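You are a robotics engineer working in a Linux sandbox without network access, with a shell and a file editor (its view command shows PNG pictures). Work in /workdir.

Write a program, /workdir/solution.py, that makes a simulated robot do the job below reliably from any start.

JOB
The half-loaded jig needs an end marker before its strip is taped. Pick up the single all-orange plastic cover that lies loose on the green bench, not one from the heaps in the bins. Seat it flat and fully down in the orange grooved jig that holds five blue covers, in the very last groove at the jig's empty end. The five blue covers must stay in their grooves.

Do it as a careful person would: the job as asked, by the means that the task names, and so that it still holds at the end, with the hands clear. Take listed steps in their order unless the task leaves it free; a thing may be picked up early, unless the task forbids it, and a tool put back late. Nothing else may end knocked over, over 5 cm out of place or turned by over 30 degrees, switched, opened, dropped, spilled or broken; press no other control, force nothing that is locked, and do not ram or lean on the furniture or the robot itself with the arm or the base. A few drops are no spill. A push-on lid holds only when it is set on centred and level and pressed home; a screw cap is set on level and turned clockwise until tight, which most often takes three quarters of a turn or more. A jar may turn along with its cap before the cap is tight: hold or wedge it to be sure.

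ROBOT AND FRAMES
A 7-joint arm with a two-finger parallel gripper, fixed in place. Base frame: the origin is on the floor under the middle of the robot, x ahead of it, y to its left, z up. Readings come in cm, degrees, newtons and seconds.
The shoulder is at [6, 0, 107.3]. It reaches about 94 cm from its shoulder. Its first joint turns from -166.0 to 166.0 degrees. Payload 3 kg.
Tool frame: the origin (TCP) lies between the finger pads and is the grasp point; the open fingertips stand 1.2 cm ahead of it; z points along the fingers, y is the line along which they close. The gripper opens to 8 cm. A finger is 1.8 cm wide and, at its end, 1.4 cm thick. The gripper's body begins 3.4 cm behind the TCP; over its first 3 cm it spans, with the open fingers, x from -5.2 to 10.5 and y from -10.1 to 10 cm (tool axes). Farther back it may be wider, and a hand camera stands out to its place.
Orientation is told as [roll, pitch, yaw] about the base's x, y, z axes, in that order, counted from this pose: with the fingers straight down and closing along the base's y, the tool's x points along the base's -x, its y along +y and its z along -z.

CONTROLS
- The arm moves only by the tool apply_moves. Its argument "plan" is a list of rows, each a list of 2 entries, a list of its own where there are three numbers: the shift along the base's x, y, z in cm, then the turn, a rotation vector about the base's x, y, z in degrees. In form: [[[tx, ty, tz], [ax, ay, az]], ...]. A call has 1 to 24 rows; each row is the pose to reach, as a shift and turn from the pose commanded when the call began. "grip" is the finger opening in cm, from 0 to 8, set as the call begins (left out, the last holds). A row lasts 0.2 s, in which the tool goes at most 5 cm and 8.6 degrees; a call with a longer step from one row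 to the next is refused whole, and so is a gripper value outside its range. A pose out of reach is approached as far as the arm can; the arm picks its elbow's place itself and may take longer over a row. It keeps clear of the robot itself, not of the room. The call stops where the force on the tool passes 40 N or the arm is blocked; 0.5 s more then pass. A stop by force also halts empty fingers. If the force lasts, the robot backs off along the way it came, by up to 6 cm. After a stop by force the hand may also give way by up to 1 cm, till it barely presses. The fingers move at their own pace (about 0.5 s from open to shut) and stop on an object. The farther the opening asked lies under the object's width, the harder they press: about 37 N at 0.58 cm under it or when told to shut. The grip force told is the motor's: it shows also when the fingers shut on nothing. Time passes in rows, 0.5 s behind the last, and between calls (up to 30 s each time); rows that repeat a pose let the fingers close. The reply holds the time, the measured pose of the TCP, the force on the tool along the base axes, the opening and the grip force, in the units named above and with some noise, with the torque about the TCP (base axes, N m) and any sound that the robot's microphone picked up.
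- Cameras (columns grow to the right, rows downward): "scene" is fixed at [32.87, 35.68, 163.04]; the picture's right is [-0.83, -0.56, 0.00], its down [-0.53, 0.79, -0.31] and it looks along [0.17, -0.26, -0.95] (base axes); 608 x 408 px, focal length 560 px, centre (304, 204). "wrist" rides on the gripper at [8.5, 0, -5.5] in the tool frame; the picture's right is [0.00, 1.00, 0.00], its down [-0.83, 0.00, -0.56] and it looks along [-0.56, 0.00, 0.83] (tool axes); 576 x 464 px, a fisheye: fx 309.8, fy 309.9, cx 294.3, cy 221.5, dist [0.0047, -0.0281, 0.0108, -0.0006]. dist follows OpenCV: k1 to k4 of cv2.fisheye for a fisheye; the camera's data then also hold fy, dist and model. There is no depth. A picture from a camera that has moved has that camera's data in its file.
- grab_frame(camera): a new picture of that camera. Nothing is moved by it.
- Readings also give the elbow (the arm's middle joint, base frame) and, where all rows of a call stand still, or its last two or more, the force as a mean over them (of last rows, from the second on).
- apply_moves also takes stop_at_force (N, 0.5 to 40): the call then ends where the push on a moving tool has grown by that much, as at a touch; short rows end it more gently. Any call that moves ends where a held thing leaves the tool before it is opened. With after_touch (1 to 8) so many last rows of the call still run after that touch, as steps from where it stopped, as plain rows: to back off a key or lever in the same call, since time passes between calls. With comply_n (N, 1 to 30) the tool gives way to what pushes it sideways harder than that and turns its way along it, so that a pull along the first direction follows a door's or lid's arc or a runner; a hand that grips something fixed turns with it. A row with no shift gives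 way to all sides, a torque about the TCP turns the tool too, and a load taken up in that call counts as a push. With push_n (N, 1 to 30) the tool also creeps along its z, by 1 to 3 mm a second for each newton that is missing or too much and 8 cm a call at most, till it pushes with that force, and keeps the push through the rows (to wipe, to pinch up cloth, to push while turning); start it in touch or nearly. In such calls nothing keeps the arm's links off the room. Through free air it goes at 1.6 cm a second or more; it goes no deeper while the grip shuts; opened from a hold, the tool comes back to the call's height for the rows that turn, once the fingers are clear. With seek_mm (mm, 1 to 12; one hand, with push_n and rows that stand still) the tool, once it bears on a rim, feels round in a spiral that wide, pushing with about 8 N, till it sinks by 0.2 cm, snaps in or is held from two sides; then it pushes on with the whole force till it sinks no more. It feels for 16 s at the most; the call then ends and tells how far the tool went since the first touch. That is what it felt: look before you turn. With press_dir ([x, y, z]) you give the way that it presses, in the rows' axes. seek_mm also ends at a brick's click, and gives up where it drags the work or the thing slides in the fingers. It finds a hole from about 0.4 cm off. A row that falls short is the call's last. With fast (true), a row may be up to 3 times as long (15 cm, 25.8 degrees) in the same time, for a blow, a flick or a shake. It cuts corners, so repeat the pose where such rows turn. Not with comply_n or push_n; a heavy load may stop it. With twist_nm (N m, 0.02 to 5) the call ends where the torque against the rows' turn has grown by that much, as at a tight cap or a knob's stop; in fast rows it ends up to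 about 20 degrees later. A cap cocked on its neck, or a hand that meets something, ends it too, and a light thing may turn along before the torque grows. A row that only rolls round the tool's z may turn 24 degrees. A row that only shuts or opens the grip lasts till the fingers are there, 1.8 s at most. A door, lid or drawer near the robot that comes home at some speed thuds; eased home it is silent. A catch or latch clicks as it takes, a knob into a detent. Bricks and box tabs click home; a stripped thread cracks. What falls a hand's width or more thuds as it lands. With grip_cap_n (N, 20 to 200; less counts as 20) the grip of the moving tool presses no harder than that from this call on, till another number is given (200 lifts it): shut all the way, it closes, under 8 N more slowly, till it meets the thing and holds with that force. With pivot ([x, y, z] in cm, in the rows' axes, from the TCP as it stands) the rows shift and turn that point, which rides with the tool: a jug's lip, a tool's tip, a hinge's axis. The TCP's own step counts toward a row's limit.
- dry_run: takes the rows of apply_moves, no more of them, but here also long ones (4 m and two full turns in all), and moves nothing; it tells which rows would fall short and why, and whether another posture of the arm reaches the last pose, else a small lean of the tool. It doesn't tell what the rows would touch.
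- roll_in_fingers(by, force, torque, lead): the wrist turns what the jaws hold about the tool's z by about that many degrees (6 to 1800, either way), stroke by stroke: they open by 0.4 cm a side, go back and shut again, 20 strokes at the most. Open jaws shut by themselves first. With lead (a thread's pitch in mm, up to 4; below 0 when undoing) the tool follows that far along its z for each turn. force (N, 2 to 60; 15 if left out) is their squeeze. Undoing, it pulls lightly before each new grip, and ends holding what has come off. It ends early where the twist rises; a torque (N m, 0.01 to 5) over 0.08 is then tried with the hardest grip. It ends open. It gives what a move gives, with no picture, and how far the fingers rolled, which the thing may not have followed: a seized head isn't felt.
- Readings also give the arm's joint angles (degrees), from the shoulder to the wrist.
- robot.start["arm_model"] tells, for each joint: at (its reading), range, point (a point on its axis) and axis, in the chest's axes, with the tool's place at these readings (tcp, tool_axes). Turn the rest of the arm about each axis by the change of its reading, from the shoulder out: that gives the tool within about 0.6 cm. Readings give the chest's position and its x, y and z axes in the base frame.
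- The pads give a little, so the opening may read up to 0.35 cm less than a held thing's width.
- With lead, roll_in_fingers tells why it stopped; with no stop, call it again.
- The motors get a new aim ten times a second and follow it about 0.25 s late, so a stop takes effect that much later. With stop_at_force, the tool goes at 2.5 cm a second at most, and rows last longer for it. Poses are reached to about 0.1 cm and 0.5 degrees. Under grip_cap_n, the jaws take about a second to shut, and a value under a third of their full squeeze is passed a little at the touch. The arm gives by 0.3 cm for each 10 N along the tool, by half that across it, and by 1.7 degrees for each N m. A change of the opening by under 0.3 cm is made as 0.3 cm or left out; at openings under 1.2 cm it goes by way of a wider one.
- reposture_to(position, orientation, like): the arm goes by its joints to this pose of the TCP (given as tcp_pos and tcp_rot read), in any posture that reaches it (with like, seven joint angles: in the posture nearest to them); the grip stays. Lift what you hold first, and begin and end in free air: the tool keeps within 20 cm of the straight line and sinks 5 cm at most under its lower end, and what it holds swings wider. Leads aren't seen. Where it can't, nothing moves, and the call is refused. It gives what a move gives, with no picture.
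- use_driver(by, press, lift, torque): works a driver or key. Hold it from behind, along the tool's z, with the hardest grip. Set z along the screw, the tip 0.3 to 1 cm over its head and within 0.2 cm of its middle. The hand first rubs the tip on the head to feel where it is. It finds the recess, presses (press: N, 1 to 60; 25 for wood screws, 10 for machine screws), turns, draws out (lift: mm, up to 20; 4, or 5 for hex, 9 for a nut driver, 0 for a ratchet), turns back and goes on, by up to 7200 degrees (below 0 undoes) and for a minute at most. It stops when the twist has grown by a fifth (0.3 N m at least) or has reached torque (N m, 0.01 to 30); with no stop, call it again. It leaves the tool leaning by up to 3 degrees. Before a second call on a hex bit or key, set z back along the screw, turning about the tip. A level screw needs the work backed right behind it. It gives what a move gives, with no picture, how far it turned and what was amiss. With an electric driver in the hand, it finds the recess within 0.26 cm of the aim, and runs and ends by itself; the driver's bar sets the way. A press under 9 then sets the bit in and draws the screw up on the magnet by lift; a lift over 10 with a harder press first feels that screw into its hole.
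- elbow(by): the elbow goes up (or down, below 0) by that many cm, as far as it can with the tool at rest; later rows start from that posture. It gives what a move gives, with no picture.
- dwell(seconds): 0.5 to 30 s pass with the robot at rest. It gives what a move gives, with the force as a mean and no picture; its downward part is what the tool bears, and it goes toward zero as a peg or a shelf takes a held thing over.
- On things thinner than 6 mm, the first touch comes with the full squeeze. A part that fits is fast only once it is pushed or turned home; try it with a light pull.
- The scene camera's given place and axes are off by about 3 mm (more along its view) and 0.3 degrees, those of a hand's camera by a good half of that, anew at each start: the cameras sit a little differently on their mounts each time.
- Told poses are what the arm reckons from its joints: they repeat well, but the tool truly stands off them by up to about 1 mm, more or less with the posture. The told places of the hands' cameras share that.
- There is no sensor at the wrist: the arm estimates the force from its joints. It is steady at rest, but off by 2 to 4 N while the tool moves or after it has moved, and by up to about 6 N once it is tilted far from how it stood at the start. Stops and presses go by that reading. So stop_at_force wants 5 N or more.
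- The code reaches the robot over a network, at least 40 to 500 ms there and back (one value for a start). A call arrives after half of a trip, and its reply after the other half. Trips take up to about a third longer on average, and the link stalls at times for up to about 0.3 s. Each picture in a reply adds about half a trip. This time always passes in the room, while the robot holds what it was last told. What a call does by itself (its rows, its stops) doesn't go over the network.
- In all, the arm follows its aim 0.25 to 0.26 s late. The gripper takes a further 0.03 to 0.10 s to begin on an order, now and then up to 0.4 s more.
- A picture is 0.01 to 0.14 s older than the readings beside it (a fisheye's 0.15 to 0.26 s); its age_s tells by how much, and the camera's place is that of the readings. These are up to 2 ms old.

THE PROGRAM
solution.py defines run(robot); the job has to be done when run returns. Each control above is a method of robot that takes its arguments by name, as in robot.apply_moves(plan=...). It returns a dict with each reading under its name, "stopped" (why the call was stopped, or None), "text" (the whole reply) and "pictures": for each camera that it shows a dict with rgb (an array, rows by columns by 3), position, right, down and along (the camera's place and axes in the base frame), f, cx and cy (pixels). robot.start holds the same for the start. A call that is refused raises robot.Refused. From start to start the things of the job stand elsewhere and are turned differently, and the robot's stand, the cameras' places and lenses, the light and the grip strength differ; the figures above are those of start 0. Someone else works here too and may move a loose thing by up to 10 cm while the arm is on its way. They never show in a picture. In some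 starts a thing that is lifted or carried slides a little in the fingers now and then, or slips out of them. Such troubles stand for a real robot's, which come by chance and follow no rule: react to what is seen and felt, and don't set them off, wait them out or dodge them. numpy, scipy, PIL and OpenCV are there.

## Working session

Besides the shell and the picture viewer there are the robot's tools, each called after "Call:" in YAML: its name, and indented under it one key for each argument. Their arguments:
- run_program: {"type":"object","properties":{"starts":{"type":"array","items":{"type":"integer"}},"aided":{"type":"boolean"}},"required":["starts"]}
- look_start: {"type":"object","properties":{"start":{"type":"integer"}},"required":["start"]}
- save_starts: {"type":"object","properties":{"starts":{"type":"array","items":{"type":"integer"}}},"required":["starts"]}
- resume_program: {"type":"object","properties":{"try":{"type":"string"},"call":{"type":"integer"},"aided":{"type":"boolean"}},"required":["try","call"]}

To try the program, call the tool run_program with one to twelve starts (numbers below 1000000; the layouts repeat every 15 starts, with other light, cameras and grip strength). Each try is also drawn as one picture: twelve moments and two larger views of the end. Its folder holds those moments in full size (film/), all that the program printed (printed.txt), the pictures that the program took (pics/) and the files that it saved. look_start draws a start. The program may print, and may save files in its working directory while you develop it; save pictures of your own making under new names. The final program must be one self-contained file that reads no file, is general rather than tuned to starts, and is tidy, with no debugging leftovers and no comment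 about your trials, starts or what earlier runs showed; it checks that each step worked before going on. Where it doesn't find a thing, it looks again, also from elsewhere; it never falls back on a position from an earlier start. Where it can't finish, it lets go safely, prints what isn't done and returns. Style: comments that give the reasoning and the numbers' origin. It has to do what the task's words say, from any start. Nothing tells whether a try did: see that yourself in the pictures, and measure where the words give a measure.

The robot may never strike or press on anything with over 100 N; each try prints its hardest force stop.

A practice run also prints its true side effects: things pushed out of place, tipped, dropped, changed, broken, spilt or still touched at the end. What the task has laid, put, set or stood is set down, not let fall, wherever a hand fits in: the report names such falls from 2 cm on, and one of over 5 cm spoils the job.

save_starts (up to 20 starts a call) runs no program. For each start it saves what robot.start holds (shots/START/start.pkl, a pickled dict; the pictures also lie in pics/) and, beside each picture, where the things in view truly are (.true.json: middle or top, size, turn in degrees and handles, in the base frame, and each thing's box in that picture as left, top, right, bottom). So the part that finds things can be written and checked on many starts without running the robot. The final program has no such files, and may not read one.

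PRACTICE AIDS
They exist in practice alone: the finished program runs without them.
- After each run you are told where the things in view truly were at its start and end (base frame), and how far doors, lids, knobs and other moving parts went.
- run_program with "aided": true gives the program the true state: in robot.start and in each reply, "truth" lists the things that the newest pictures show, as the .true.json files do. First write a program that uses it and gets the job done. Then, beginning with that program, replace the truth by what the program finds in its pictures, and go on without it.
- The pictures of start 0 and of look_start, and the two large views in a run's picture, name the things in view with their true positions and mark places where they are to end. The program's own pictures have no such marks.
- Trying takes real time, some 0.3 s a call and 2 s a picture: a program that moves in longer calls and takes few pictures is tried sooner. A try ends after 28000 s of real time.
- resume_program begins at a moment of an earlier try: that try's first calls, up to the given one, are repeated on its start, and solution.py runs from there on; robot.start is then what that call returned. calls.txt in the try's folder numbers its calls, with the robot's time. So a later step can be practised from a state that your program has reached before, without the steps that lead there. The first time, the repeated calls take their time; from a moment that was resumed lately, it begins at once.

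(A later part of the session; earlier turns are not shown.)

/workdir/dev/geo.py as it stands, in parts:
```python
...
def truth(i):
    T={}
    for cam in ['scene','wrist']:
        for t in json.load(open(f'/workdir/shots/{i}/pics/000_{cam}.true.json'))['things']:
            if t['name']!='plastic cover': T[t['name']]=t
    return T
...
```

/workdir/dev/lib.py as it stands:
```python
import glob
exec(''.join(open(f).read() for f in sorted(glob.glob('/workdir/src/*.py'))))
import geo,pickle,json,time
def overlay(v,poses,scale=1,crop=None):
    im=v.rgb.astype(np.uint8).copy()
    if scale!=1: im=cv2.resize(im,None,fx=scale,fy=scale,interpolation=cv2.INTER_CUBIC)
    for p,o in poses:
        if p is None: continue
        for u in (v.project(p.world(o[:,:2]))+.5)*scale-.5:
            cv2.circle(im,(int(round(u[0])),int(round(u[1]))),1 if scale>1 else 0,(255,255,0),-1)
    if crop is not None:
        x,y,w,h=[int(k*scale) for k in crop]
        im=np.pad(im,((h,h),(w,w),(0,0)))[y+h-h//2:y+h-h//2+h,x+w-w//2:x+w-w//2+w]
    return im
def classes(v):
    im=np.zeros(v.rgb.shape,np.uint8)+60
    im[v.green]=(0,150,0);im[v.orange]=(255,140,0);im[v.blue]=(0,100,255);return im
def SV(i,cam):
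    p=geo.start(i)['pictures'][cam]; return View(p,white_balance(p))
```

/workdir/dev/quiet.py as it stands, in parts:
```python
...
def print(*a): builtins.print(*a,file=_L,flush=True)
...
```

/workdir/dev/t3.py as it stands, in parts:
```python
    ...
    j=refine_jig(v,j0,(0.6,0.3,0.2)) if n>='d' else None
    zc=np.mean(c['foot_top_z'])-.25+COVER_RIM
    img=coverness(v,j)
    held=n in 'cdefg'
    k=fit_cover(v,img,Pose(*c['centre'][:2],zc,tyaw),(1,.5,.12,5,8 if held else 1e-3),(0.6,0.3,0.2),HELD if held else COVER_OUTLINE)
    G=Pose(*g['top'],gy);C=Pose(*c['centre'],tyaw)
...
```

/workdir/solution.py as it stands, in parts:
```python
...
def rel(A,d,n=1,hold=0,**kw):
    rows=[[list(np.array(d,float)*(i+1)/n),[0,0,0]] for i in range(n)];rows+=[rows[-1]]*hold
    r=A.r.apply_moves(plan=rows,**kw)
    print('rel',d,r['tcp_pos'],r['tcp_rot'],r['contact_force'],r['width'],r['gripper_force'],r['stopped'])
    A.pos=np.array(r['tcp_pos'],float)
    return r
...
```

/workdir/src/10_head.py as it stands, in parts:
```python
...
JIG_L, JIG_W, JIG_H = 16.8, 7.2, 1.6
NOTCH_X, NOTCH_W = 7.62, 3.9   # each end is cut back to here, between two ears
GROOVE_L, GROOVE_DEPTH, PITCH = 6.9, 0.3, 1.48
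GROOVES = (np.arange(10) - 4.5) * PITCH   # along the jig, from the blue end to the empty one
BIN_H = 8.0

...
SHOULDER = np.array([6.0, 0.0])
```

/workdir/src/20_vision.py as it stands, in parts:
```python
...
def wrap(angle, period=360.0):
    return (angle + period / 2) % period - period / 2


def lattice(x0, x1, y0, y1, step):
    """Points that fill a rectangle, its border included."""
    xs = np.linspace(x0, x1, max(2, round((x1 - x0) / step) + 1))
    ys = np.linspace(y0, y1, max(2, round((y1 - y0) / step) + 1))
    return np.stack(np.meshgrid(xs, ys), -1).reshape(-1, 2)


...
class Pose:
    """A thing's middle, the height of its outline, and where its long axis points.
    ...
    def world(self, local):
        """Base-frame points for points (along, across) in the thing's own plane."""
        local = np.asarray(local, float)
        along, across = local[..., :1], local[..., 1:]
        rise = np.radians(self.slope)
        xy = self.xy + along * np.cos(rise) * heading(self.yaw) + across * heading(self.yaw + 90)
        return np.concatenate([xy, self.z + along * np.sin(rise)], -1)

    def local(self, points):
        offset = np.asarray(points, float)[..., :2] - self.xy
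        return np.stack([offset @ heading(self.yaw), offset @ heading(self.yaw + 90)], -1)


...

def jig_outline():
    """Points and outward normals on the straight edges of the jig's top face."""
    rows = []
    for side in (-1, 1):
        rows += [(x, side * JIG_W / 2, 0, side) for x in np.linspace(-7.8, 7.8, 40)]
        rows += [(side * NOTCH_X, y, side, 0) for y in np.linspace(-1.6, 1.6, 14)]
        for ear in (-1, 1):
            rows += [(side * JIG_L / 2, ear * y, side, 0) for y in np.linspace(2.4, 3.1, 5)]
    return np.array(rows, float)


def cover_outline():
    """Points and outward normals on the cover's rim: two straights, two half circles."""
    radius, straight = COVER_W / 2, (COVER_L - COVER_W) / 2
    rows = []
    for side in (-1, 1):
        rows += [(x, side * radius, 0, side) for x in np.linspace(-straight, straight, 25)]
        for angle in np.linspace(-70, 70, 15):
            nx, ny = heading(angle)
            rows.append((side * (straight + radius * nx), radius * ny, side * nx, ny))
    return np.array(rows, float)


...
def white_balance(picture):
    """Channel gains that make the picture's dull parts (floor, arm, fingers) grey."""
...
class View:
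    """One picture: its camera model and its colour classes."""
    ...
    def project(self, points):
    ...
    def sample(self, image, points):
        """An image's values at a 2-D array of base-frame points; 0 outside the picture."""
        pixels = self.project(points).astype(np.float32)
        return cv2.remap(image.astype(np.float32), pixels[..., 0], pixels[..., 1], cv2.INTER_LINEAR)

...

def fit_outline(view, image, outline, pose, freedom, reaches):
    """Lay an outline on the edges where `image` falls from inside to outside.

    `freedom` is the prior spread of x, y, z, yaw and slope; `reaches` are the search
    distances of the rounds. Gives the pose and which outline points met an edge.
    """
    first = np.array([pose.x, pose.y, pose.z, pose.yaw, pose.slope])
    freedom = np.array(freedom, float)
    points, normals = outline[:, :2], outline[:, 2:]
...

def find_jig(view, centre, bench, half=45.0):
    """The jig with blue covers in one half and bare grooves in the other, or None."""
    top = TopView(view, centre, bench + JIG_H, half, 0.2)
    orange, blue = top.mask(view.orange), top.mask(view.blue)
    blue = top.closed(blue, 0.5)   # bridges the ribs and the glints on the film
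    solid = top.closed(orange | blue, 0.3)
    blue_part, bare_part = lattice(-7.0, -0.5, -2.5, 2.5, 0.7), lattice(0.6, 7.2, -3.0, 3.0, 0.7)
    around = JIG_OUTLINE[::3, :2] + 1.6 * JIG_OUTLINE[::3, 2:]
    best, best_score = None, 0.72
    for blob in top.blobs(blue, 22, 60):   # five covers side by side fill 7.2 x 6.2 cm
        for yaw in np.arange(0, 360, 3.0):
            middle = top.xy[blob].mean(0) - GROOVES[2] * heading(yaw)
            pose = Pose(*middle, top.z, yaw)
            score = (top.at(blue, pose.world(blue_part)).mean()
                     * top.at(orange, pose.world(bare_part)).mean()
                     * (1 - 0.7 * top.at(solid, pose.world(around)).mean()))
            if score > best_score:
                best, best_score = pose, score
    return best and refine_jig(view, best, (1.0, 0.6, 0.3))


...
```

View /workdir/dev/o.png

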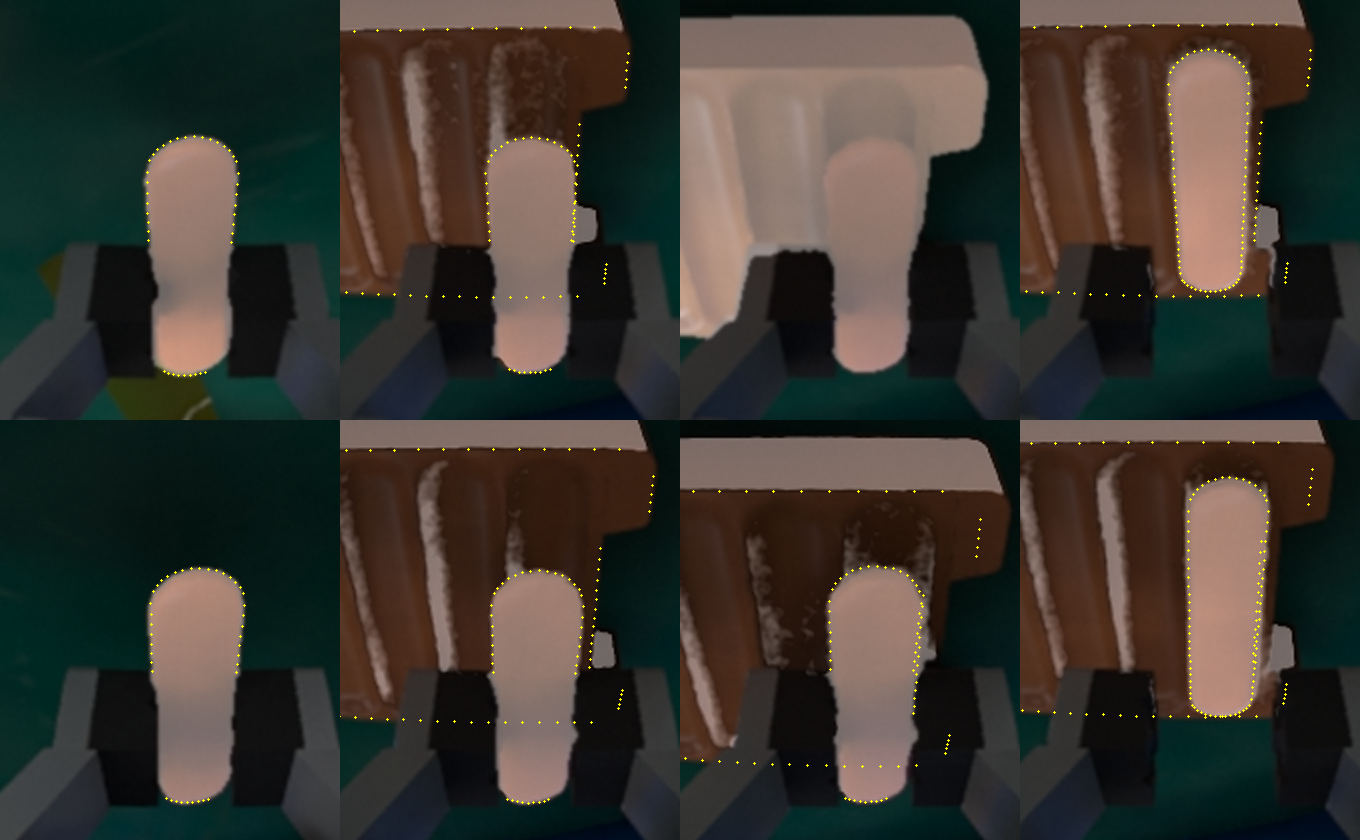

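```bash
cd /workdir; python3 - <<'E'
p='src/20_vision.py';s=open(p).read()
a=s.index('def fit_outline');b=s.index('def find_jig')
s=s[:a]+'''def find_edges(view, image, outline, pose, reach):
    """Where `image` falls off along each normal of an outline, within `reach` of it.

    Gives the indices of the outline points that have such an edge, and its offsets.
    """
    spacing = 0.02
    steps = np.arange(-reach - 0.2, reach + 0.21, spacing)
    rays = pose.world(outline[:, None, :2] + steps[:, None] * outline[:, None, 2:])
    pixels = view.project(rays)
    in_picture = ((pixels > 1) & (pixels < np.array(image.shape[::-1]) - 2)).all((1, 2))
    level = cv2.GaussianBlur(view.sample(image, rays), (0, 0), 2.0, sigmaY=1e-3)
    fall = -np.gradient(level, axis=1)
    margin = round(0.2 / spacing)
    peak = fall[:, margin:-margin].argmax(1) + margin
    rows = np.arange(len(outline))
    inner, outer = level[rows, peak - margin], level[rows, peak + margin]
    # Contrast is judged ray by ray, as the hand's shadow takes up to 9/10 of the light.
    clear = (inner > 0.03 * np.percentile(inner, 80) + 1e-4) & (outer < 0.6 * inner)
    use = np.flatnonzero(in_picture & clear & (peak > margin) & (peak < len(steps) - margin - 1))
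    return use, steps[peak[use]]


def fit_outline(view, image, outline, guess, freedom, reaches):
    """Lay an outline on the edges of `image`. Gives the pose and which points met an edge.

    `freedom` is the prior spread of x, y, z, yaw and slope; `reaches` are the search
    distances of the rounds. A sixth unknown is how many pixels blur has moved all edges out.
    """
    first = np.array([guess.x, guess.y, guess.z, guess.yaw, guess.slope])
    pose, change = guess, np.zeros(6)
    met = np.zeros(len(outline), bool)
    for reach in reaches:
        use, offsets = find_edges(view, image, outline, pose, reach)
        met[:] = False
        if len(use) < 12:
            break
        points, normals = outline[use, :2], outline[use, 2:]
        edges = view.project(pose.world(points + offsets[:, None] * normals))
        here = view.project(pose.world(points))
        tangent = view.project(pose.world(points + normals[:, ::-1] * [0.01, -0.01])) - here
        outward = tangent[:, ::-1] * [1, -1] / np.linalg.norm(tangent, axis=1, keepdims=True)
        outward *= np.sign(((view.project(pose.world(points + 0.01 * normals)) - here) * outward).sum(1))[:, None]

        def misses(change):
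            model = view.project(Pose(*(first + change[:5] * freedom)).world(points))
            return ((model - edges) * outward).sum(1) + 0.3 * change[5]

        def residuals(change):
            miss = misses(change)   # Cauchy-damped from a pixel on, so that strays count little
            return np.concatenate([np.sign(miss) * np.sqrt(np.log1p(miss ** 2)), change])

        change = least_squares(residuals, change, max_nfev=30).x
        pose = Pose(*(first + change[:5] * freedom))
        met[use] = np.abs(misses(change)) < 1.5
    return pose, met


'''+s[b:]
open(p,'w').write(s)
E
cd dev; sed -i "s/(1,.5,.12,5,8 if held else 1e-3)/(1,.5,.03,.1,8) if held else (1,1,.03,5,1e-3)/; s/zc=np.mean(c\['foot_top_z'\])-.25+COVER_RIM/zc=np.mean(c['foot_top_z'])-.25+COVER_RIM+{0:-.03,2:-.06,3:-.02,4:-.2,7:.2}[s]/; s/held=n in 'cdefg'/held=n in 'cdef'/" t3.py; python3 t3.py | cut -c1-125
cat > t4.py <<'E'
from lib import *
vs=[]
for i in range(60):
    v=SV(i,'scene');T={**geo.truth(i%15),**geo.truth(i)};g=T['tenth groove of jig 2']
    j=find_jig(v,g['top'],76.)
    if j is not None: vs.append((v,j))
L=lattice(0,22,-22,-2,0.1)
for z in np.arange(82.5,85.6,.5):
    M=[];W=[]
    for v,j in vs:
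        P=j.world(L);P[:,2]=z+j.z-77.6;P=P.reshape(201,221,3)
        M.append(v.sample(v.blue&(v.b>170),P));W.append(v.sample(np.ones(v.r.shape),P))
    M=np.array(M);W=np.array(W);m=M.sum(0)/np.maximum(W.sum(0),1)
    print(z,round(float((W*(M-m)**2).sum()/W.sum()),4))
E
python3 t4.py
```

```text
0 a1 jig None cov -0.06  0.07 z -0.00 yaw  0.3 sl -0.0  0.02
0 a2 jig None cov -0.13  0.11 z  0.04 yaw  0.2 sl  0.0  0.01
0 c  jig None cov -0.10  0.11 z  0.00 yaw -0.0 sl  2.1  0.02
0 d  jig -0.07  0.03 z -0.02 yaw  0.1 cov -0.15  0.10 z -0.00 yaw -0.0 sl  1.1 rel -0.08  0.06 0.03
0 e  jig -0.04 -0.13 z -0.07 yaw  0.0 cov -0.17  0.05 z  0.02 yaw -0.0 sl  0.1 rel -0.13  0.19 0.04
0 f  jig -0.06  0.07 z -0.03 yaw  0.0 cov -0.21  0.08 z  0.03 yaw -0.0 sl  0.5 rel -0.15  0.01 0.04
0 g  jig -0.06  0.07 z -0.03 yaw  0.0 cov -0.16  0.11 z  0.07 yaw  0.5 sl  0.0 rel -0.09  0.03 0.04
0 h  jig -0.07  0.07 z -0.04 yaw  0.0 cov -0.12  0.11 z  0.05 yaw  0.4 sl  0.0 rel -0.05  0.04 0.03
0 i  jig -0.04  0.05 z -0.08 yaw  0.0 cov -0.07  0.06 z  0.02 yaw -0.1 sl  0.0 rel -0.03  0.01 0.03
2 a1 jig None cov  0.09 -0.00 z -0.00 yaw  0.3 sl -0.0  0.01
2 a2 jig None cov  0.06  0.04 z  0.03 yaw  0.4 sl  0.0  0.01
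2 c  jig None cov  0.17  0.01 z  0.01 yaw -0.0 sl  0.8  0.02
2 d  jig  0.14  0.10 z -0.06 yaw -0.1 cov  0.12  0.05 z -0.00 yaw -0.0 sl  1.1 rel -0.02 -0.05 0.03
2 e  jig  0.10  0.11 z -0.06 yaw -0.1 cov  0.02  0.00 z  0.01 yaw -0.0 sl  0.9 rel -0.08 -0.11 0.04
2 f  jig  0.11 -0.23 z -0.00 yaw -0.2 cov -0.03  0.11 z  0.02 yaw -0.0 sl  0.9 rel -0.15  0.35 0.06
2 g  jig  0.13  0.12 z -0.04 yaw -0.1 cov None  0.04
2 h  jig  0.12  0.12 z -0.06 yaw -0.0 cov  0.14  0.07 z  0.04 yaw  0.2 sl  0.0 rel -0.04  0.03 0.03
2 i  jig  0.06  0.07 z -0.06 yaw  0.0 cov None  0.03
3 a1 jig None cov -0.21 -0.04 z -0.01 yaw  0.4 sl -0.0  0.02
3 a2 jig None cov -0.13  0.02 z  0.04 yaw  0.3 sl  0.0  0.02
3 c  jig None cov -0.15 -0.01 z  0.01 yaw  0.0 sl  0.7  0.02
3 d  jig -0.06  0.06 z -0.00 yaw  0.1 cov -0.10 -0.05 z -0.00 yaw  0.0 sl  0.9 rel  0.05 -0.05 0.03
3 e  jig -0.06  0.02 z -0.04 yaw  0.1 cov -0.16 -0.10 z  0.02 yaw  0.0 sl  0.6 rel -0.02 -0.07 0.04
3 f  jig -0.03  0.05 z -0.01 yaw  0.1 cov -0.18 -0.05 z  0.02 yaw  0.0 sl -0.2 rel -0.06 -0.05 0.04
3 g  jig -0.05  0.05 z -0.01 yaw  0.1 cov -0.12  0.01 z  0.07 yaw  0.8 sl  0.0 rel  0.01  0.03 0.04
3 h  jig -0.04  0.01 z  0.01 yaw  0.2 cov -0.07 -0.01 z  0.05 yaw  0.7 sl  0.0 rel  0.05  0.03 0.03
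3 i  jig -0.09  0.05 z -0.02 yaw  0.2 cov None  0.03
4 a1 jig None cov  0.26  0.10 z  0.01 yaw -0.3 sl -0.0  0.01
4 a2 jig None cov  0.26  0.10 z  0.04 yaw -0.2 sl  0.0  0.02
4 c  jig None cov -0.11  0.09 z  0.01 yaw -0.0 sl -4.3  0.02
4 d  jig  0.27 -0.03 z -0.20 yaw  0.1 cov  0.28 -0.07 z  0.00 yaw -0.0 sl  0.9 rel  0.13  0.04 0.03
4 e  jig  0.25 -0.16 z -0.20 yaw  0.1 cov  0.15 -0.05 z  0.02 yaw -0.0 sl -0.1 rel  0.02  0.19 0.05
4 f  jig  0.23 -0.27 z -0.16 yaw  0.0 cov  0.14 -0.02 z  0.03 yaw -0.0 sl -0.1 rel  0.03  0.33 0.05
4 g  jig  0.24 -0.01 z -0.19 yaw  0.1 cov None  0.05
4 h  jig  0.28 -0.02 z -0.18 yaw  0.1 cov  0.31  0.01 z  0.06 yaw -0.2 sl  0.0 rel  0.13  0.02 0.03
4 i  jig  0.26 -0.05 z -0.23 yaw  0.1 cov  0.25 -0.01 z  0.00 yaw -0.2 sl -0.0 rel  0.09  0.02 0.03
7 a1 jig None cov -0.10  0.20 z  0.01 yaw  0.4 sl -0.0  0.01
7 a2 jig None cov -0.07  0.22 z  0.04 yaw  0.3 sl  0.0  0.02
7 c  jig None cov -0.01  0.20 z  0.02 yaw -0.0 sl  0.8  0.02
7 d  jig -0.19  0.30 z  0.20 yaw -0.1 cov -0.13  0.27 z  0.01 yaw -0.0 sl  1.5 rel  0.18 -0.19 0.04
7 e  jig -0.17 -0.09 z  0.22 yaw -0.1 cov -0.18  0.26 z  0.01 yaw -0.0 sl  1.5 rel  0.10  0.19 0.05
7 f  jig -0.21 -0.16 z  0.22 yaw -0.2 cov -0.42  0.32 z  0.02 yaw -0.0 sl  0.9 rel -0.02  0.38 0.05
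7 g  jig -0.19  0.01 z  0.21 yaw -0.2 cov -0.36  0.25 z  0.04 yaw -1.5 sl  0.0 rel  0.05  0.27 0.04
7 h  jig -0.21 -0.00 z  0.20 yaw -0.1 cov -0.27  0.30 z  0.05 yaw -0.3 sl  0.0 rel  0.16  0.33 0.04
7 i  jig -0.25  0.31 z  0.16 yaw -0.0 cov -0.33  0.30 z  0.01 yaw -0.4 sl  0.0 rel  0.14  0.02 0.03
82.5 0.0251
83.0 0.0205
83.5 0.019
84.0 0.0217
84.5 0.0292
85.0 0.0391
85.5 0.0492
```

```bash
cd /workdir; python3 - <<'E'
p='src/20_vision.py';s=open(p).read()
a=s.index('def jig_outline');b=s.index('def cover_outline')
s=s[:a]+'''def jig_outline():
    """Points and outward normals on the long sides and the four ears of the jig's top.

    The notches between the ears are left out: a cover beside one would pass for its edge.
    """
    rows = []
    for side in (-1, 1):
        rows += [(x, side * JIG_W / 2, 0, side) for x in np.linspace(-7.8, 7.8, 40)]
        for ear in (-1, 1):
            rows += [(side * JIG_L / 2, ear * y, side, 0) for y in np.linspace(2.35, 3.15, 9)]
    return np.array(rows, float)


'''+s[b:]
open(p,'w').write(s)
p='src/10_head.py';s=open(p).read()
s=s.replace("NOTCH_X, NOTCH_W = 7.62, 3.9   # each end is cut back to here, between two ears\n","").replace("BIN_H = 8.0","BIN_H = 7.5")
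open(p,'w').write(s)
E
cat > src/30_hand.py <<'E'
# ---------------------------------------------------------------- the arm

class Hand:
    """Moves in absolute poses, light touches, the grip and the cameras."""

    def __init__(self, robot):
        self.robot = robot
        self.state = robot.start
        self.roll_range = robot.start["arm_model"]["range"][6]
        self.gains = {name: white_balance(picture) for name, picture in robot.start["pictures"].items()}
        # Rows count from the commanded pose, so that is kept here, with the yaw unwrapped.
        self.position = np.array(self.state["tcp_pos"], float)
        self.angles = np.array(self.state["tcp_rot"], float)

    @property
    def yaw(self):
        return self.angles[2]

    @property
    def measured(self):
        return np.array(self.state["tcp_pos"], float)

    @property
    def opening(self):
        return self.state["width"]

    def look(self, camera="wrist"):
        picture = self.robot.grab_frame(camera=camera)["pictures"][camera]
        return View(picture, self.gains[camera])

    def reachable_yaw(self, xy, yaw):
        """This yaw give or take full turns, as the last joint can hold it at xy; or None.

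        With the fingers down, that joint reads the arm's bearing less the yaw.
        """
        def bearing(point):
            return np.degrees(np.arctan2(*(point[:2] - SHOULDER)[::-1]))

        joint = self.state["joint angles"][6] + wrap(bearing(xy) - bearing(self.position))
        nearest = self.yaw + wrap(yaw - self.yaw)
        for option in (nearest, nearest - 360, nearest + 360):
            if self.roll_range[0] + 20 < joint - (option - self.yaw) < self.roll_range[1] - 20:
                return option
        return None

    def move(self, position, yaw=None, pitch=0.0, step=4.0, **options):
        """Go there on a straight line, `step` cm to a row. False if the call was stopped."""
        start = np.concatenate([self.position, self.angles])
        goal = np.concatenate([position, [0.0, pitch, self.yaw if yaw is None else yaw]])
        span = goal - start
        # The limits are 5 cm and 8.6 degrees to a row, and 24 rows to a call.
        count = int(np.ceil(max(np.linalg.norm(span[:3]) / step, np.linalg.norm(span[3:]) / 7.5, 1)))
        poses = [start + span * (i + 1) / count for i in range(count)]
        poses.append(goal)   # a row at rest, so that a picture taken next is sharp and current
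        for first in range(0, len(poses), 22):
            chunk = poses[first:first + 22]
            back = Rotation.from_euler("xyz", self.angles, degrees=True).inv()
            plan = [[(pose[:3] - self.position).tolist(),
                     (Rotation.from_euler("xyz", pose[3:], degrees=True) * back).as_rotvec(degrees=True).tolist()]
                    for pose in chunk]
            self.state = self.robot.apply_moves(plan=plan, **options)
            if self.state["stopped"]:
                self.adopt_stop(span[:3])
                return False
            self.position, self.angles = chunk[-1][:3], chunk[-1][3:]
        return True

    def adopt_stop(self, way):
        """After a stop the commanded pose is the measured one, or its foot on the rows' line."""
        if "row's line" in self.state["stopped"] and way.any():
            self.position = self.position + way * ((self.measured - self.position) @ way) / (way @ way)
        else:
            self.position = self.measured
        turn = np.array(self.state["tcp_rot"], float)
        self.angles = self.angles + wrap(turn - self.angles)

    def to_height(self, z, **options):
        return self.move(np.append(self.position[:2], z), pitch=self.angles[1], **options)

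    def feel_down(self, lowest):
        """Sink at 3 mm/s until something is touched. Gives the TCP's height there, or None."""
        # 6 N lies just above the 2 to 4 N by which the force reading errs in motion.
        if self.to_height(lowest, step=0.06, stop_at_force=6.0):
            return None
        return self.measured[2]

    def grip(self, opening):
        """Set the fingers and give them the 0.5 s stroke and up to 0.5 s of delay."""
        self.state = self.robot.apply_moves(plan=[[[0, 0, 0], [0, 0, 0]]] * 4, grip=opening)
        if self.state["stopped"]:
            self.adopt_stop(np.zeros(3))


E
cat > dev/shim.py <<'E'

# ---- dev shim
import builtins, pickle
_L=open('log.txt','w')
def log(*a): builtins.print(*a,file=_L,flush=True)
class Spy:
    def __init__(s,r): s.r=r;s.start=r.start;s.Refused=r.Refused;s.n=0;s.truth={};s.note(r.start)
    def note(s,r):
        for t in r.get('truth',[]) or []:
            if t['name']!='plastic cover': s.truth[t['name'].split()[0]+(t['name'][-1] if 'jig number' in t['name'] else '')]=t
        s.fresh=any(t['name'].startswith('filmless') for t in r.get('truth',[]) or [])
    def tr(s):
        c=s.truth.get('filmless');g=s.truth.get('tenth')
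        if not c or not g: return ''
        G=Pose(*g['top'],g['yaw']);l=G.local(c['centre'])
        return 'T%s %s y%d t%d z%s rel(%.1f,%.1f)'%('' if s.fresh else '(old)',c['centre'],c['yaw'],c['tilt'],c['foot_top_z'],*l)
    def __getattr__(s,n):
        f=getattr(s.r,n)
        def call(**k):
            r=f(**k);s.n+=1
            if n=='grab_frame':
                s.note(r);pickle.dump(r,open('f%03d.pkl'%s.n,'wb'));log('  [%d] look'%s.n,k['camera'],s.tr())
            elif 'tcp_pos' in r:
                log('  [%d] t=%.0f'%(s.n,r['clock']),r['tcp_pos'],r['tcp_rot'],'F',r['contact_force'],'w',r['width'],r['gripper_force'],{a:b for a,b in k.items() if a!='plan'},(r['stopped'] or '')[:60],[l for l in r['text'].split('\n') if 'sound' in l or 'heard' in l])
            return r
        return call
E
cat src/*.py dev/shim.py > solution.py; cat >> solution.py <<'E'
def run(robot):
    R=Spy(robot);H=Hand(R)
    def cov():
        H.look();c=R.truth['filmless'];return c
    def pick(ztop):
        for _ in range(3):
            c=cov();p=np.array(c['centre']);yaw=wrap(c['yaw']-gy,180)+gy
            H.move([p[0],p[1],ztop+1.2+3],yaw,grip=2.3)
            H.move([p[0],p[1],ztop+1.2+.5],yaw,stop_at_force=12)
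            if np.linalg.norm(np.array(cov()['centre'])-p)<.5:break
            H.to_height(85)
        H.feel_down(77.0);H.grip(0);cov();H.to_height(81.2,step=1);return cov()
    g=R.truth['tenth'];gy=g['yaw']+.5;G=Pose(*g['top'],gy)
    c=R.truth['filmless'];H.move([*c['centre'][:2],90],wrap(c['yaw']-gy,180)+gy)
    pick(76)
    for off,dy in [((0,.2),0),((0,-.3),0),((0,.4),0),((.5,0),0),((-.7,0),0),((0,0),5),((0,-.5),0),((0,-1.48),0),((0,0),0)]:
        log('== offset',off,dy)
        g=R.truth['tenth'];G=Pose(*g['top'],g['yaw']+.3)
        c=cov()
        if H.opening<.8: log('LOST');break
        held=Pose(*H.measured,H.yaw).local(c['centre'])
        p=G.world(np.array(off)-held)
        H.move([p[0],p[1],81.2],G.yaw+dy,step=1.5);H.to_height(79.4);H.feel_down(78.5);cov();H.grip(2.3);H.to_height(80.5);c=cov();log('PLACED',R.tr())
        H.grip(0);H.move([*c['centre'][:2],79.6]);z=H.feel_down(78.5);H.to_height(80.5);cov();log('PRESSED',z,R.tr())
        pick(77.7);log('REPICKED',H.opening,R.tr())
E
```

```text
(no output)
```

Call:
run_program:
  starts: [0,3]
  aided: true

```text
start 0: the program ran to its end; ended at 219 s after 187 calls; force stops 0; side effects: none; picture: runs/008_start0/film.png
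truly, at the start (base frame, cm): filmless cover middle [64.4, 15.5, 76.2], turned 19.0 degrees; tenth groove of jig 2 top [47.5, 34.7, 77.3], turned 10.0 degrees; plastic cover middle [50.0, 21.6, 77.6], turned 10.0 degrees; plastic cover middle [49.8, 23.1, 77.6], turned 10.0 degrees; plastic cover middle [49.5, 24.5, 77.6], turned 10.0 degrees; plastic cover middle [49.0, 25.9, 77.6], turned 10.0 degrees; plastic cover middle [49.1, 27.5, 77.6], turned 10.0 degrees; grooved jig number 2 middle [48.7, 28.1, 76.8], turned 10.0 degrees; plastic cover middle [61.7, 38.1, 82.2], turned 142.0 degrees; plastic cover middle [64.0, 38.4, 84.2], turned -37.0 degrees; plastic cover middle [62.1, 39.0, 82.6], turned 92.0 degrees; plastic cover middle [64.5, 37.1, 81.9], turned -141.0 degrees; plastic cover middle [63.9, 39.3, 83.2], turned -111.0 degrees; plastic cover middle [66.1, 37.6, 82.9], turned -173.0 degrees; plastic cover middle [63.8, 40.0, 83.7], turned -140.0 degrees; plastic cover middle [65.8, 38.6, 82.5], turned 156.0 degrees
truly, at the end (base frame, cm): filmless cover middle [47.8, 33.3, 77.6], turned 10.0 degrees; tenth groove of jig 2 top [47.5, 34.8, 77.3], turned 10.0 degrees; grooved jig number 2 middle [48.7, 28.2, 76.8], turned 10.0 degrees; plastic cover middle [49.1, 27.5, 77.6], turned 10.0 degrees; plastic cover middle [49.0, 26.0, 77.6], turned 11.0 degrees; plastic cover middle [49.5, 24.6, 77.6], turned 10.0 degrees; plastic cover middle [49.8, 23.1, 77.6], turned 11.0 degrees; plastic cover middle [50.0, 21.7, 77.6], turned 10.0 degrees; plastic cover middle [58.3, 43.0, 81.9], turned 139.0 degrees; plastic cover middle [61.7, 38.1, 82.2], turned 142.0 degrees; plastic cover middle [62.1, 39.0, 82.6], turned 92.0 degrees; plastic cover middle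 [58.6, 46.0, 82.4], turned -14.0 degrees; plastic cover middle [64.5, 37.1, 81.9], turned -141.0 degrees; plastic cover middle [64.0, 38.4, 84.2], turned -37.0 degrees; plastic cover middle [63.9, 39.3, 83.2], turned -111.0 degrees; plastic cover middle [63.3, 41.1, 82.4], turned 103.0 degrees

start 3: the program ran to its end; ended at 241 s after 208 calls; force stops 0; side effects: reject cover is still touched; picture: runs/008_start3/film.png
truly, at the start (base frame, cm): filmless cover middle [28.3, 61.0, 76.2], turned -160.0 degrees; tenth groove of jig 2 top [9.1, 63.1, 77.3], turned 55.0 degrees; plastic cover middle [20.1, 55.7, 77.6], turned 55.0 degrees; plastic cover middle [18.9, 56.5, 77.6], turned 55.0 degrees; plastic cover middle [17.7, 57.3, 77.6], turned 55.0 degrees; plastic cover middle [16.3, 58.0, 77.6], turned 55.0 degrees; plastic cover middle [15.3, 59.1, 77.6], turned 55.0 degrees; grooved jig number 2 middle [14.6, 59.3, 76.8], turned 55.0 degrees; plastic cover middle [16.7, 75.6, 82.2], turned -173.0 degrees; plastic cover middle [18.1, 77.4, 84.2], turned 8.0 degrees; plastic cover middle [16.3, 76.5, 82.6], turned 137.0 degrees; plastic cover middle [10.8, 76.6, 81.9], turned -176.0 degrees; plastic cover middle [17.4, 77.9, 83.2], turned -66.0 degrees; plastic cover middle [16.8, 78.4, 83.7], turned -95.0 degrees; plastic cover middle [19.3, 76.9, 81.9], turned -96.0 degrees; plastic cover middle [20.2, 78.3, 82.9], turned -128.0 degrees
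truly, at the end (base frame, cm): filmless cover middle [9.1, 63.1, 80.0], turned -125.0 degrees; tenth groove of jig 2 top [9.1, 63.1, 77.3], turned 55.0 degrees; grooved jig number 2 middle [14.6, 59.4, 76.8], turned 55.0 degrees; plastic cover middle [15.3, 59.1, 77.6], turned 55.0 degrees; plastic cover middle [16.4, 58.0, 77.6], turned 55.0 degrees; plastic cover middle [17.7, 57.3, 77.6], turned 55.0 degrees; plastic cover middle [18.9, 56.5, 77.6], turned 55.0 degrees; plastic cover middle [10.8, 76.6, 81.9], turned -176.0 degrees; plastic cover middle [20.1, 55.7, 77.6], turned 55.0 degrees; plastic cover middle [16.7, 75.6, 82.2], turned -173.0 degrees; plastic cover middle [16.3, 76.5, 82.6], turned 137.0 degrees; plastic cover middle [8.9, 79.0, 82.4], turned 31.0 degrees; plastic cover middle [15.7, 78.8, 82.4], turned 148.0 degrees; plastic cover middle [17.4, 77.9, 83.2], turned -66.0 degrees; plastic cover middle [18.1, 77.4, 84.2], turned 8.0 degrees; plastic cover middle [19.3, 76.9, 81.9], turned -96.0 degrees
```

```bash
cd /workdir; for d in $(ls -d runs/* | tail -2); do echo $d; grep -E "==|PLACED|PRESSED|REPICKED|LOST|left the" $d/log.txt | cut -c1-150; done
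```

```text
runs/008_start0
== offset (0, 0.2) 0
PLACED T [47.5, 34.7, 77.6] y11 t0 z[77.3, 77.8] rel(0.0,0.0)
PRESSED 79.07 T [47.5, 34.7, 77.6] y11 t0 z[77.3, 77.8] rel(0.0,0.0)
REPICKED 1.17 T [47.5, 34.7, 79.9] y11 t2 z[79.7, 80.2] rel(0.0,0.0)
== offset (0, -0.3) 0
PLACED T [47.5, 34.7, 77.6] y10 t0 z[77.3, 77.8] rel(0.0,0.0)
PRESSED 79.09 T [47.5, 34.7, 77.6] y10 t0 z[77.3, 77.8] rel(0.0,0.0)
REPICKED 1.17 T [47.5, 34.7, 79.9] y10 t2 z[79.6, 80.2] rel(0.0,0.0)
== offset (0, 0.4) 0
PLACED T [47.5, 35.0, 77.7] y11 t27 z[77.2, 78.2] rel(0.1,0.3)
PRESSED 79.07 T [47.5, 34.7, 77.6] y10 t0 z[77.3, 77.8] rel(0.0,0.0)
REPICKED 1.17 T [47.5, 34.7, 79.9] y10 t1 z[79.7, 80.2] rel(0.0,0.0)
== offset (0.5, 0) 0
PLACED T [47.8, 34.8, 77.6] y10 t0 z[77.3, 77.8] rel(0.3,0.0)
PRESSED 79.09 T [47.8, 34.8, 77.6] y10 t0 z[77.3, 77.8] rel(0.3,0.0)
REPICKED 1.17 T [47.9, 34.8, 80.0] y10 t2 z[79.7, 80.3] rel(0.4,0.0)
== offset (-0.7, 0) 0
PLACED T [46.9, 34.6, 77.7] y11 t3 z[77.3, 78.1] rel(-0.6,0.0)
PRESSED 79.17 T [47.4, 34.7, 77.6] y11 t0 z[77.3, 77.8] rel(-0.1,0.0)
REPICKED 1.17 T [47.4, 34.7, 79.9] y11 t2 z[79.6, 80.2] rel(-0.1,0.0)
== offset (0, 0) 5
PLACED T [47.5, 34.7, 77.6] y10 t0 z[77.3, 77.8] rel(0.0,0.0)
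PRESSED 79.07 T [47.5, 34.7, 77.6] y10 t0 z[77.3, 77.8] rel(0.0,0.0)
REPICKED 1.17 T [47.5, 34.7, 79.9] y10 t2 z[79.6, 80.2] rel(0.0,0.0)
== offset (0, -0.5) 0
PLACED T [47.7, 34.4, 77.7] y10 t31 z[77.2, 78.3] rel(0.1,-0.3)
PRESSED 79.05 T [47.7, 34.8, 77.6] y10 t0 z[77.3, 77.8] rel(0.2,0.1)
REPICKED 1.17 T [47.7, 34.8, 79.9] y10 t2 z[79.6, 80.2] rel(0.2,-0.0)
== offset (0, -1.48) 0
PLACED T [47.7, 33.3, 77.6] y10 t0 z[77.3, 77.8] rel(-0.1,-1.5)
PRESSED 79.08 T [47.7, 33.3, 77.6] y10 t0 z[77.3, 77.8] rel(-0.1,-1.5)
  [185] t=219 [47.74, 33.28, 81.18] [0.1, -0.1, 10.1] F [0.0, -0.3, -0.4] w 0.0 29.2 {} stopped in row 4: the held thing left the tool; the commande [
REPICKED 0.0 T [47.8, 33.3, 77.6] y10 t0 z[77.3, 77.8] rel(0.0,-1.5)
== offset (0, 0) 0
LOST
runs/008_start3
== offset (0, 0.2) 0
PLACED T [9.1, 63.2, 77.6] y-125 t0 z[77.3, 77.8] rel(0.1,0.1)
PRESSED 79.06 T [9.1, 63.2, 77.6] y-125 t0 z[77.3, 77.8] rel(0.1,0.1)
REPICKED 1.19 T [9.1, 63.2, 80.0] y-125 t11 z[79.6, 80.4] rel(0.1,0.1)
== offset (0, -0.3) 0
PLACED T [9.1, 63.1, 77.6] y-125 t0 z[77.3, 77.8] rel(0.0,0.0)
PRESSED 79.04 T [9.1, 63.2, 77.6] y-125 t0 z[77.3, 77.8] rel(0.1,0.1)
REPICKED 1.21 T [9.1, 63.2, 80.0] y-125 t4 z[79.7, 80.3] rel(0.1,0.1)
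== offset (0, 0.4) 0
PLACED T [8.8, 63.2, 77.7] y-125 t21 z[77.2, 78.2] rel(-0.1,0.3)
PRESSED 79.05 T [9.0, 63.1, 77.6] y-125 t0 z[77.3, 77.8] rel(-0.1,0.1)
REPICKED 1.17 T [9.0, 63.2, 80.0] y-125 t12 z[79.6, 80.4] rel(0.0,0.1)
== offset (0.5, 0) 0
PLACED T [9.2, 63.3, 77.6] y-124 t0 z[77.3, 77.8] rel(0.2,0.0)
PRESSED 79.04 T [9.2, 63.4, 77.6] y-124 t0 z[77.3, 77.8] rel(0.3,0.1)
REPICKED 1.21 T [9.2, 63.4, 80.0] y-124 t2 z[79.7, 80.2] rel(0.3,0.1)
== offset (-0.7, 0) 0
PLACED T [8.7, 62.6, 77.7] y-125 t3 z[77.3, 78.1] rel(-0.6,0.0)
PRESSED 79.17 T [9.1, 63.1, 77.6] y-125 t0 z[77.3, 77.8] rel(0.0,0.0)
REPICKED 1.21 T [9.1, 63.1, 80.0] y-125 t2 z[79.7, 80.2] rel(0.0,0.0)
== offset (0, 0) 5
PLACED T [9.1, 63.1, 77.6] y-124 t0 z[77.3, 77.8] rel(0.0,0.0)
PRESSED 79.04 T [9.1, 63.2, 77.6] y-124 t0 z[77.3, 77.8] rel(0.1,0.1)
REPICKED 1.17 T [9.1, 63.2, 80.0] y-124 t9 z[79.6, 80.3] rel(0.1,0.1)
== offset (0, -0.5) 0
PLACED T [9.1, 63.1, 77.6] y-125 t0 z[77.3, 77.8] rel(0.0,0.0)
PRESSED 79.04 T [9.1, 63.2, 77.6] y-125 t0 z[77.3, 77.8] rel(0.1,0.1)
REPICKED 1.21 T [9.1, 63.2, 80.0] y-125 t3 z[79.7, 80.2] rel(0.1,0.1)
== offset (0, -1.48) 0
PLACED T [10.3, 62.3, 77.6] y-124 t0 z[77.3, 77.8] rel(0.0,-1.4)
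PRESSED 79.03 T [10.4, 62.3, 77.6] y-124 t0 z[77.3, 77.8] rel(0.1,-1.5)
REPICKED 1.21 T [10.4, 62.3, 80.0] y-124 t4 z[79.7, 80.3] rel(0.1,-1.5)
== offset (0, 0) 0
PLACED T [9.1, 63.1, 77.6] y-125 t0 z[77.3, 77.8] rel(0.0,0.0)
PRESSED 79.04 T [9.1, 63.1, 77.6] y-125 t0 z[77.3, 77.8] rel(0.0,0.0)
REPICKED 1.21 T [9.1, 63.1, 80.0] y-125 t3 z[79.7, 80.3] rel(0.0,0.0)
```

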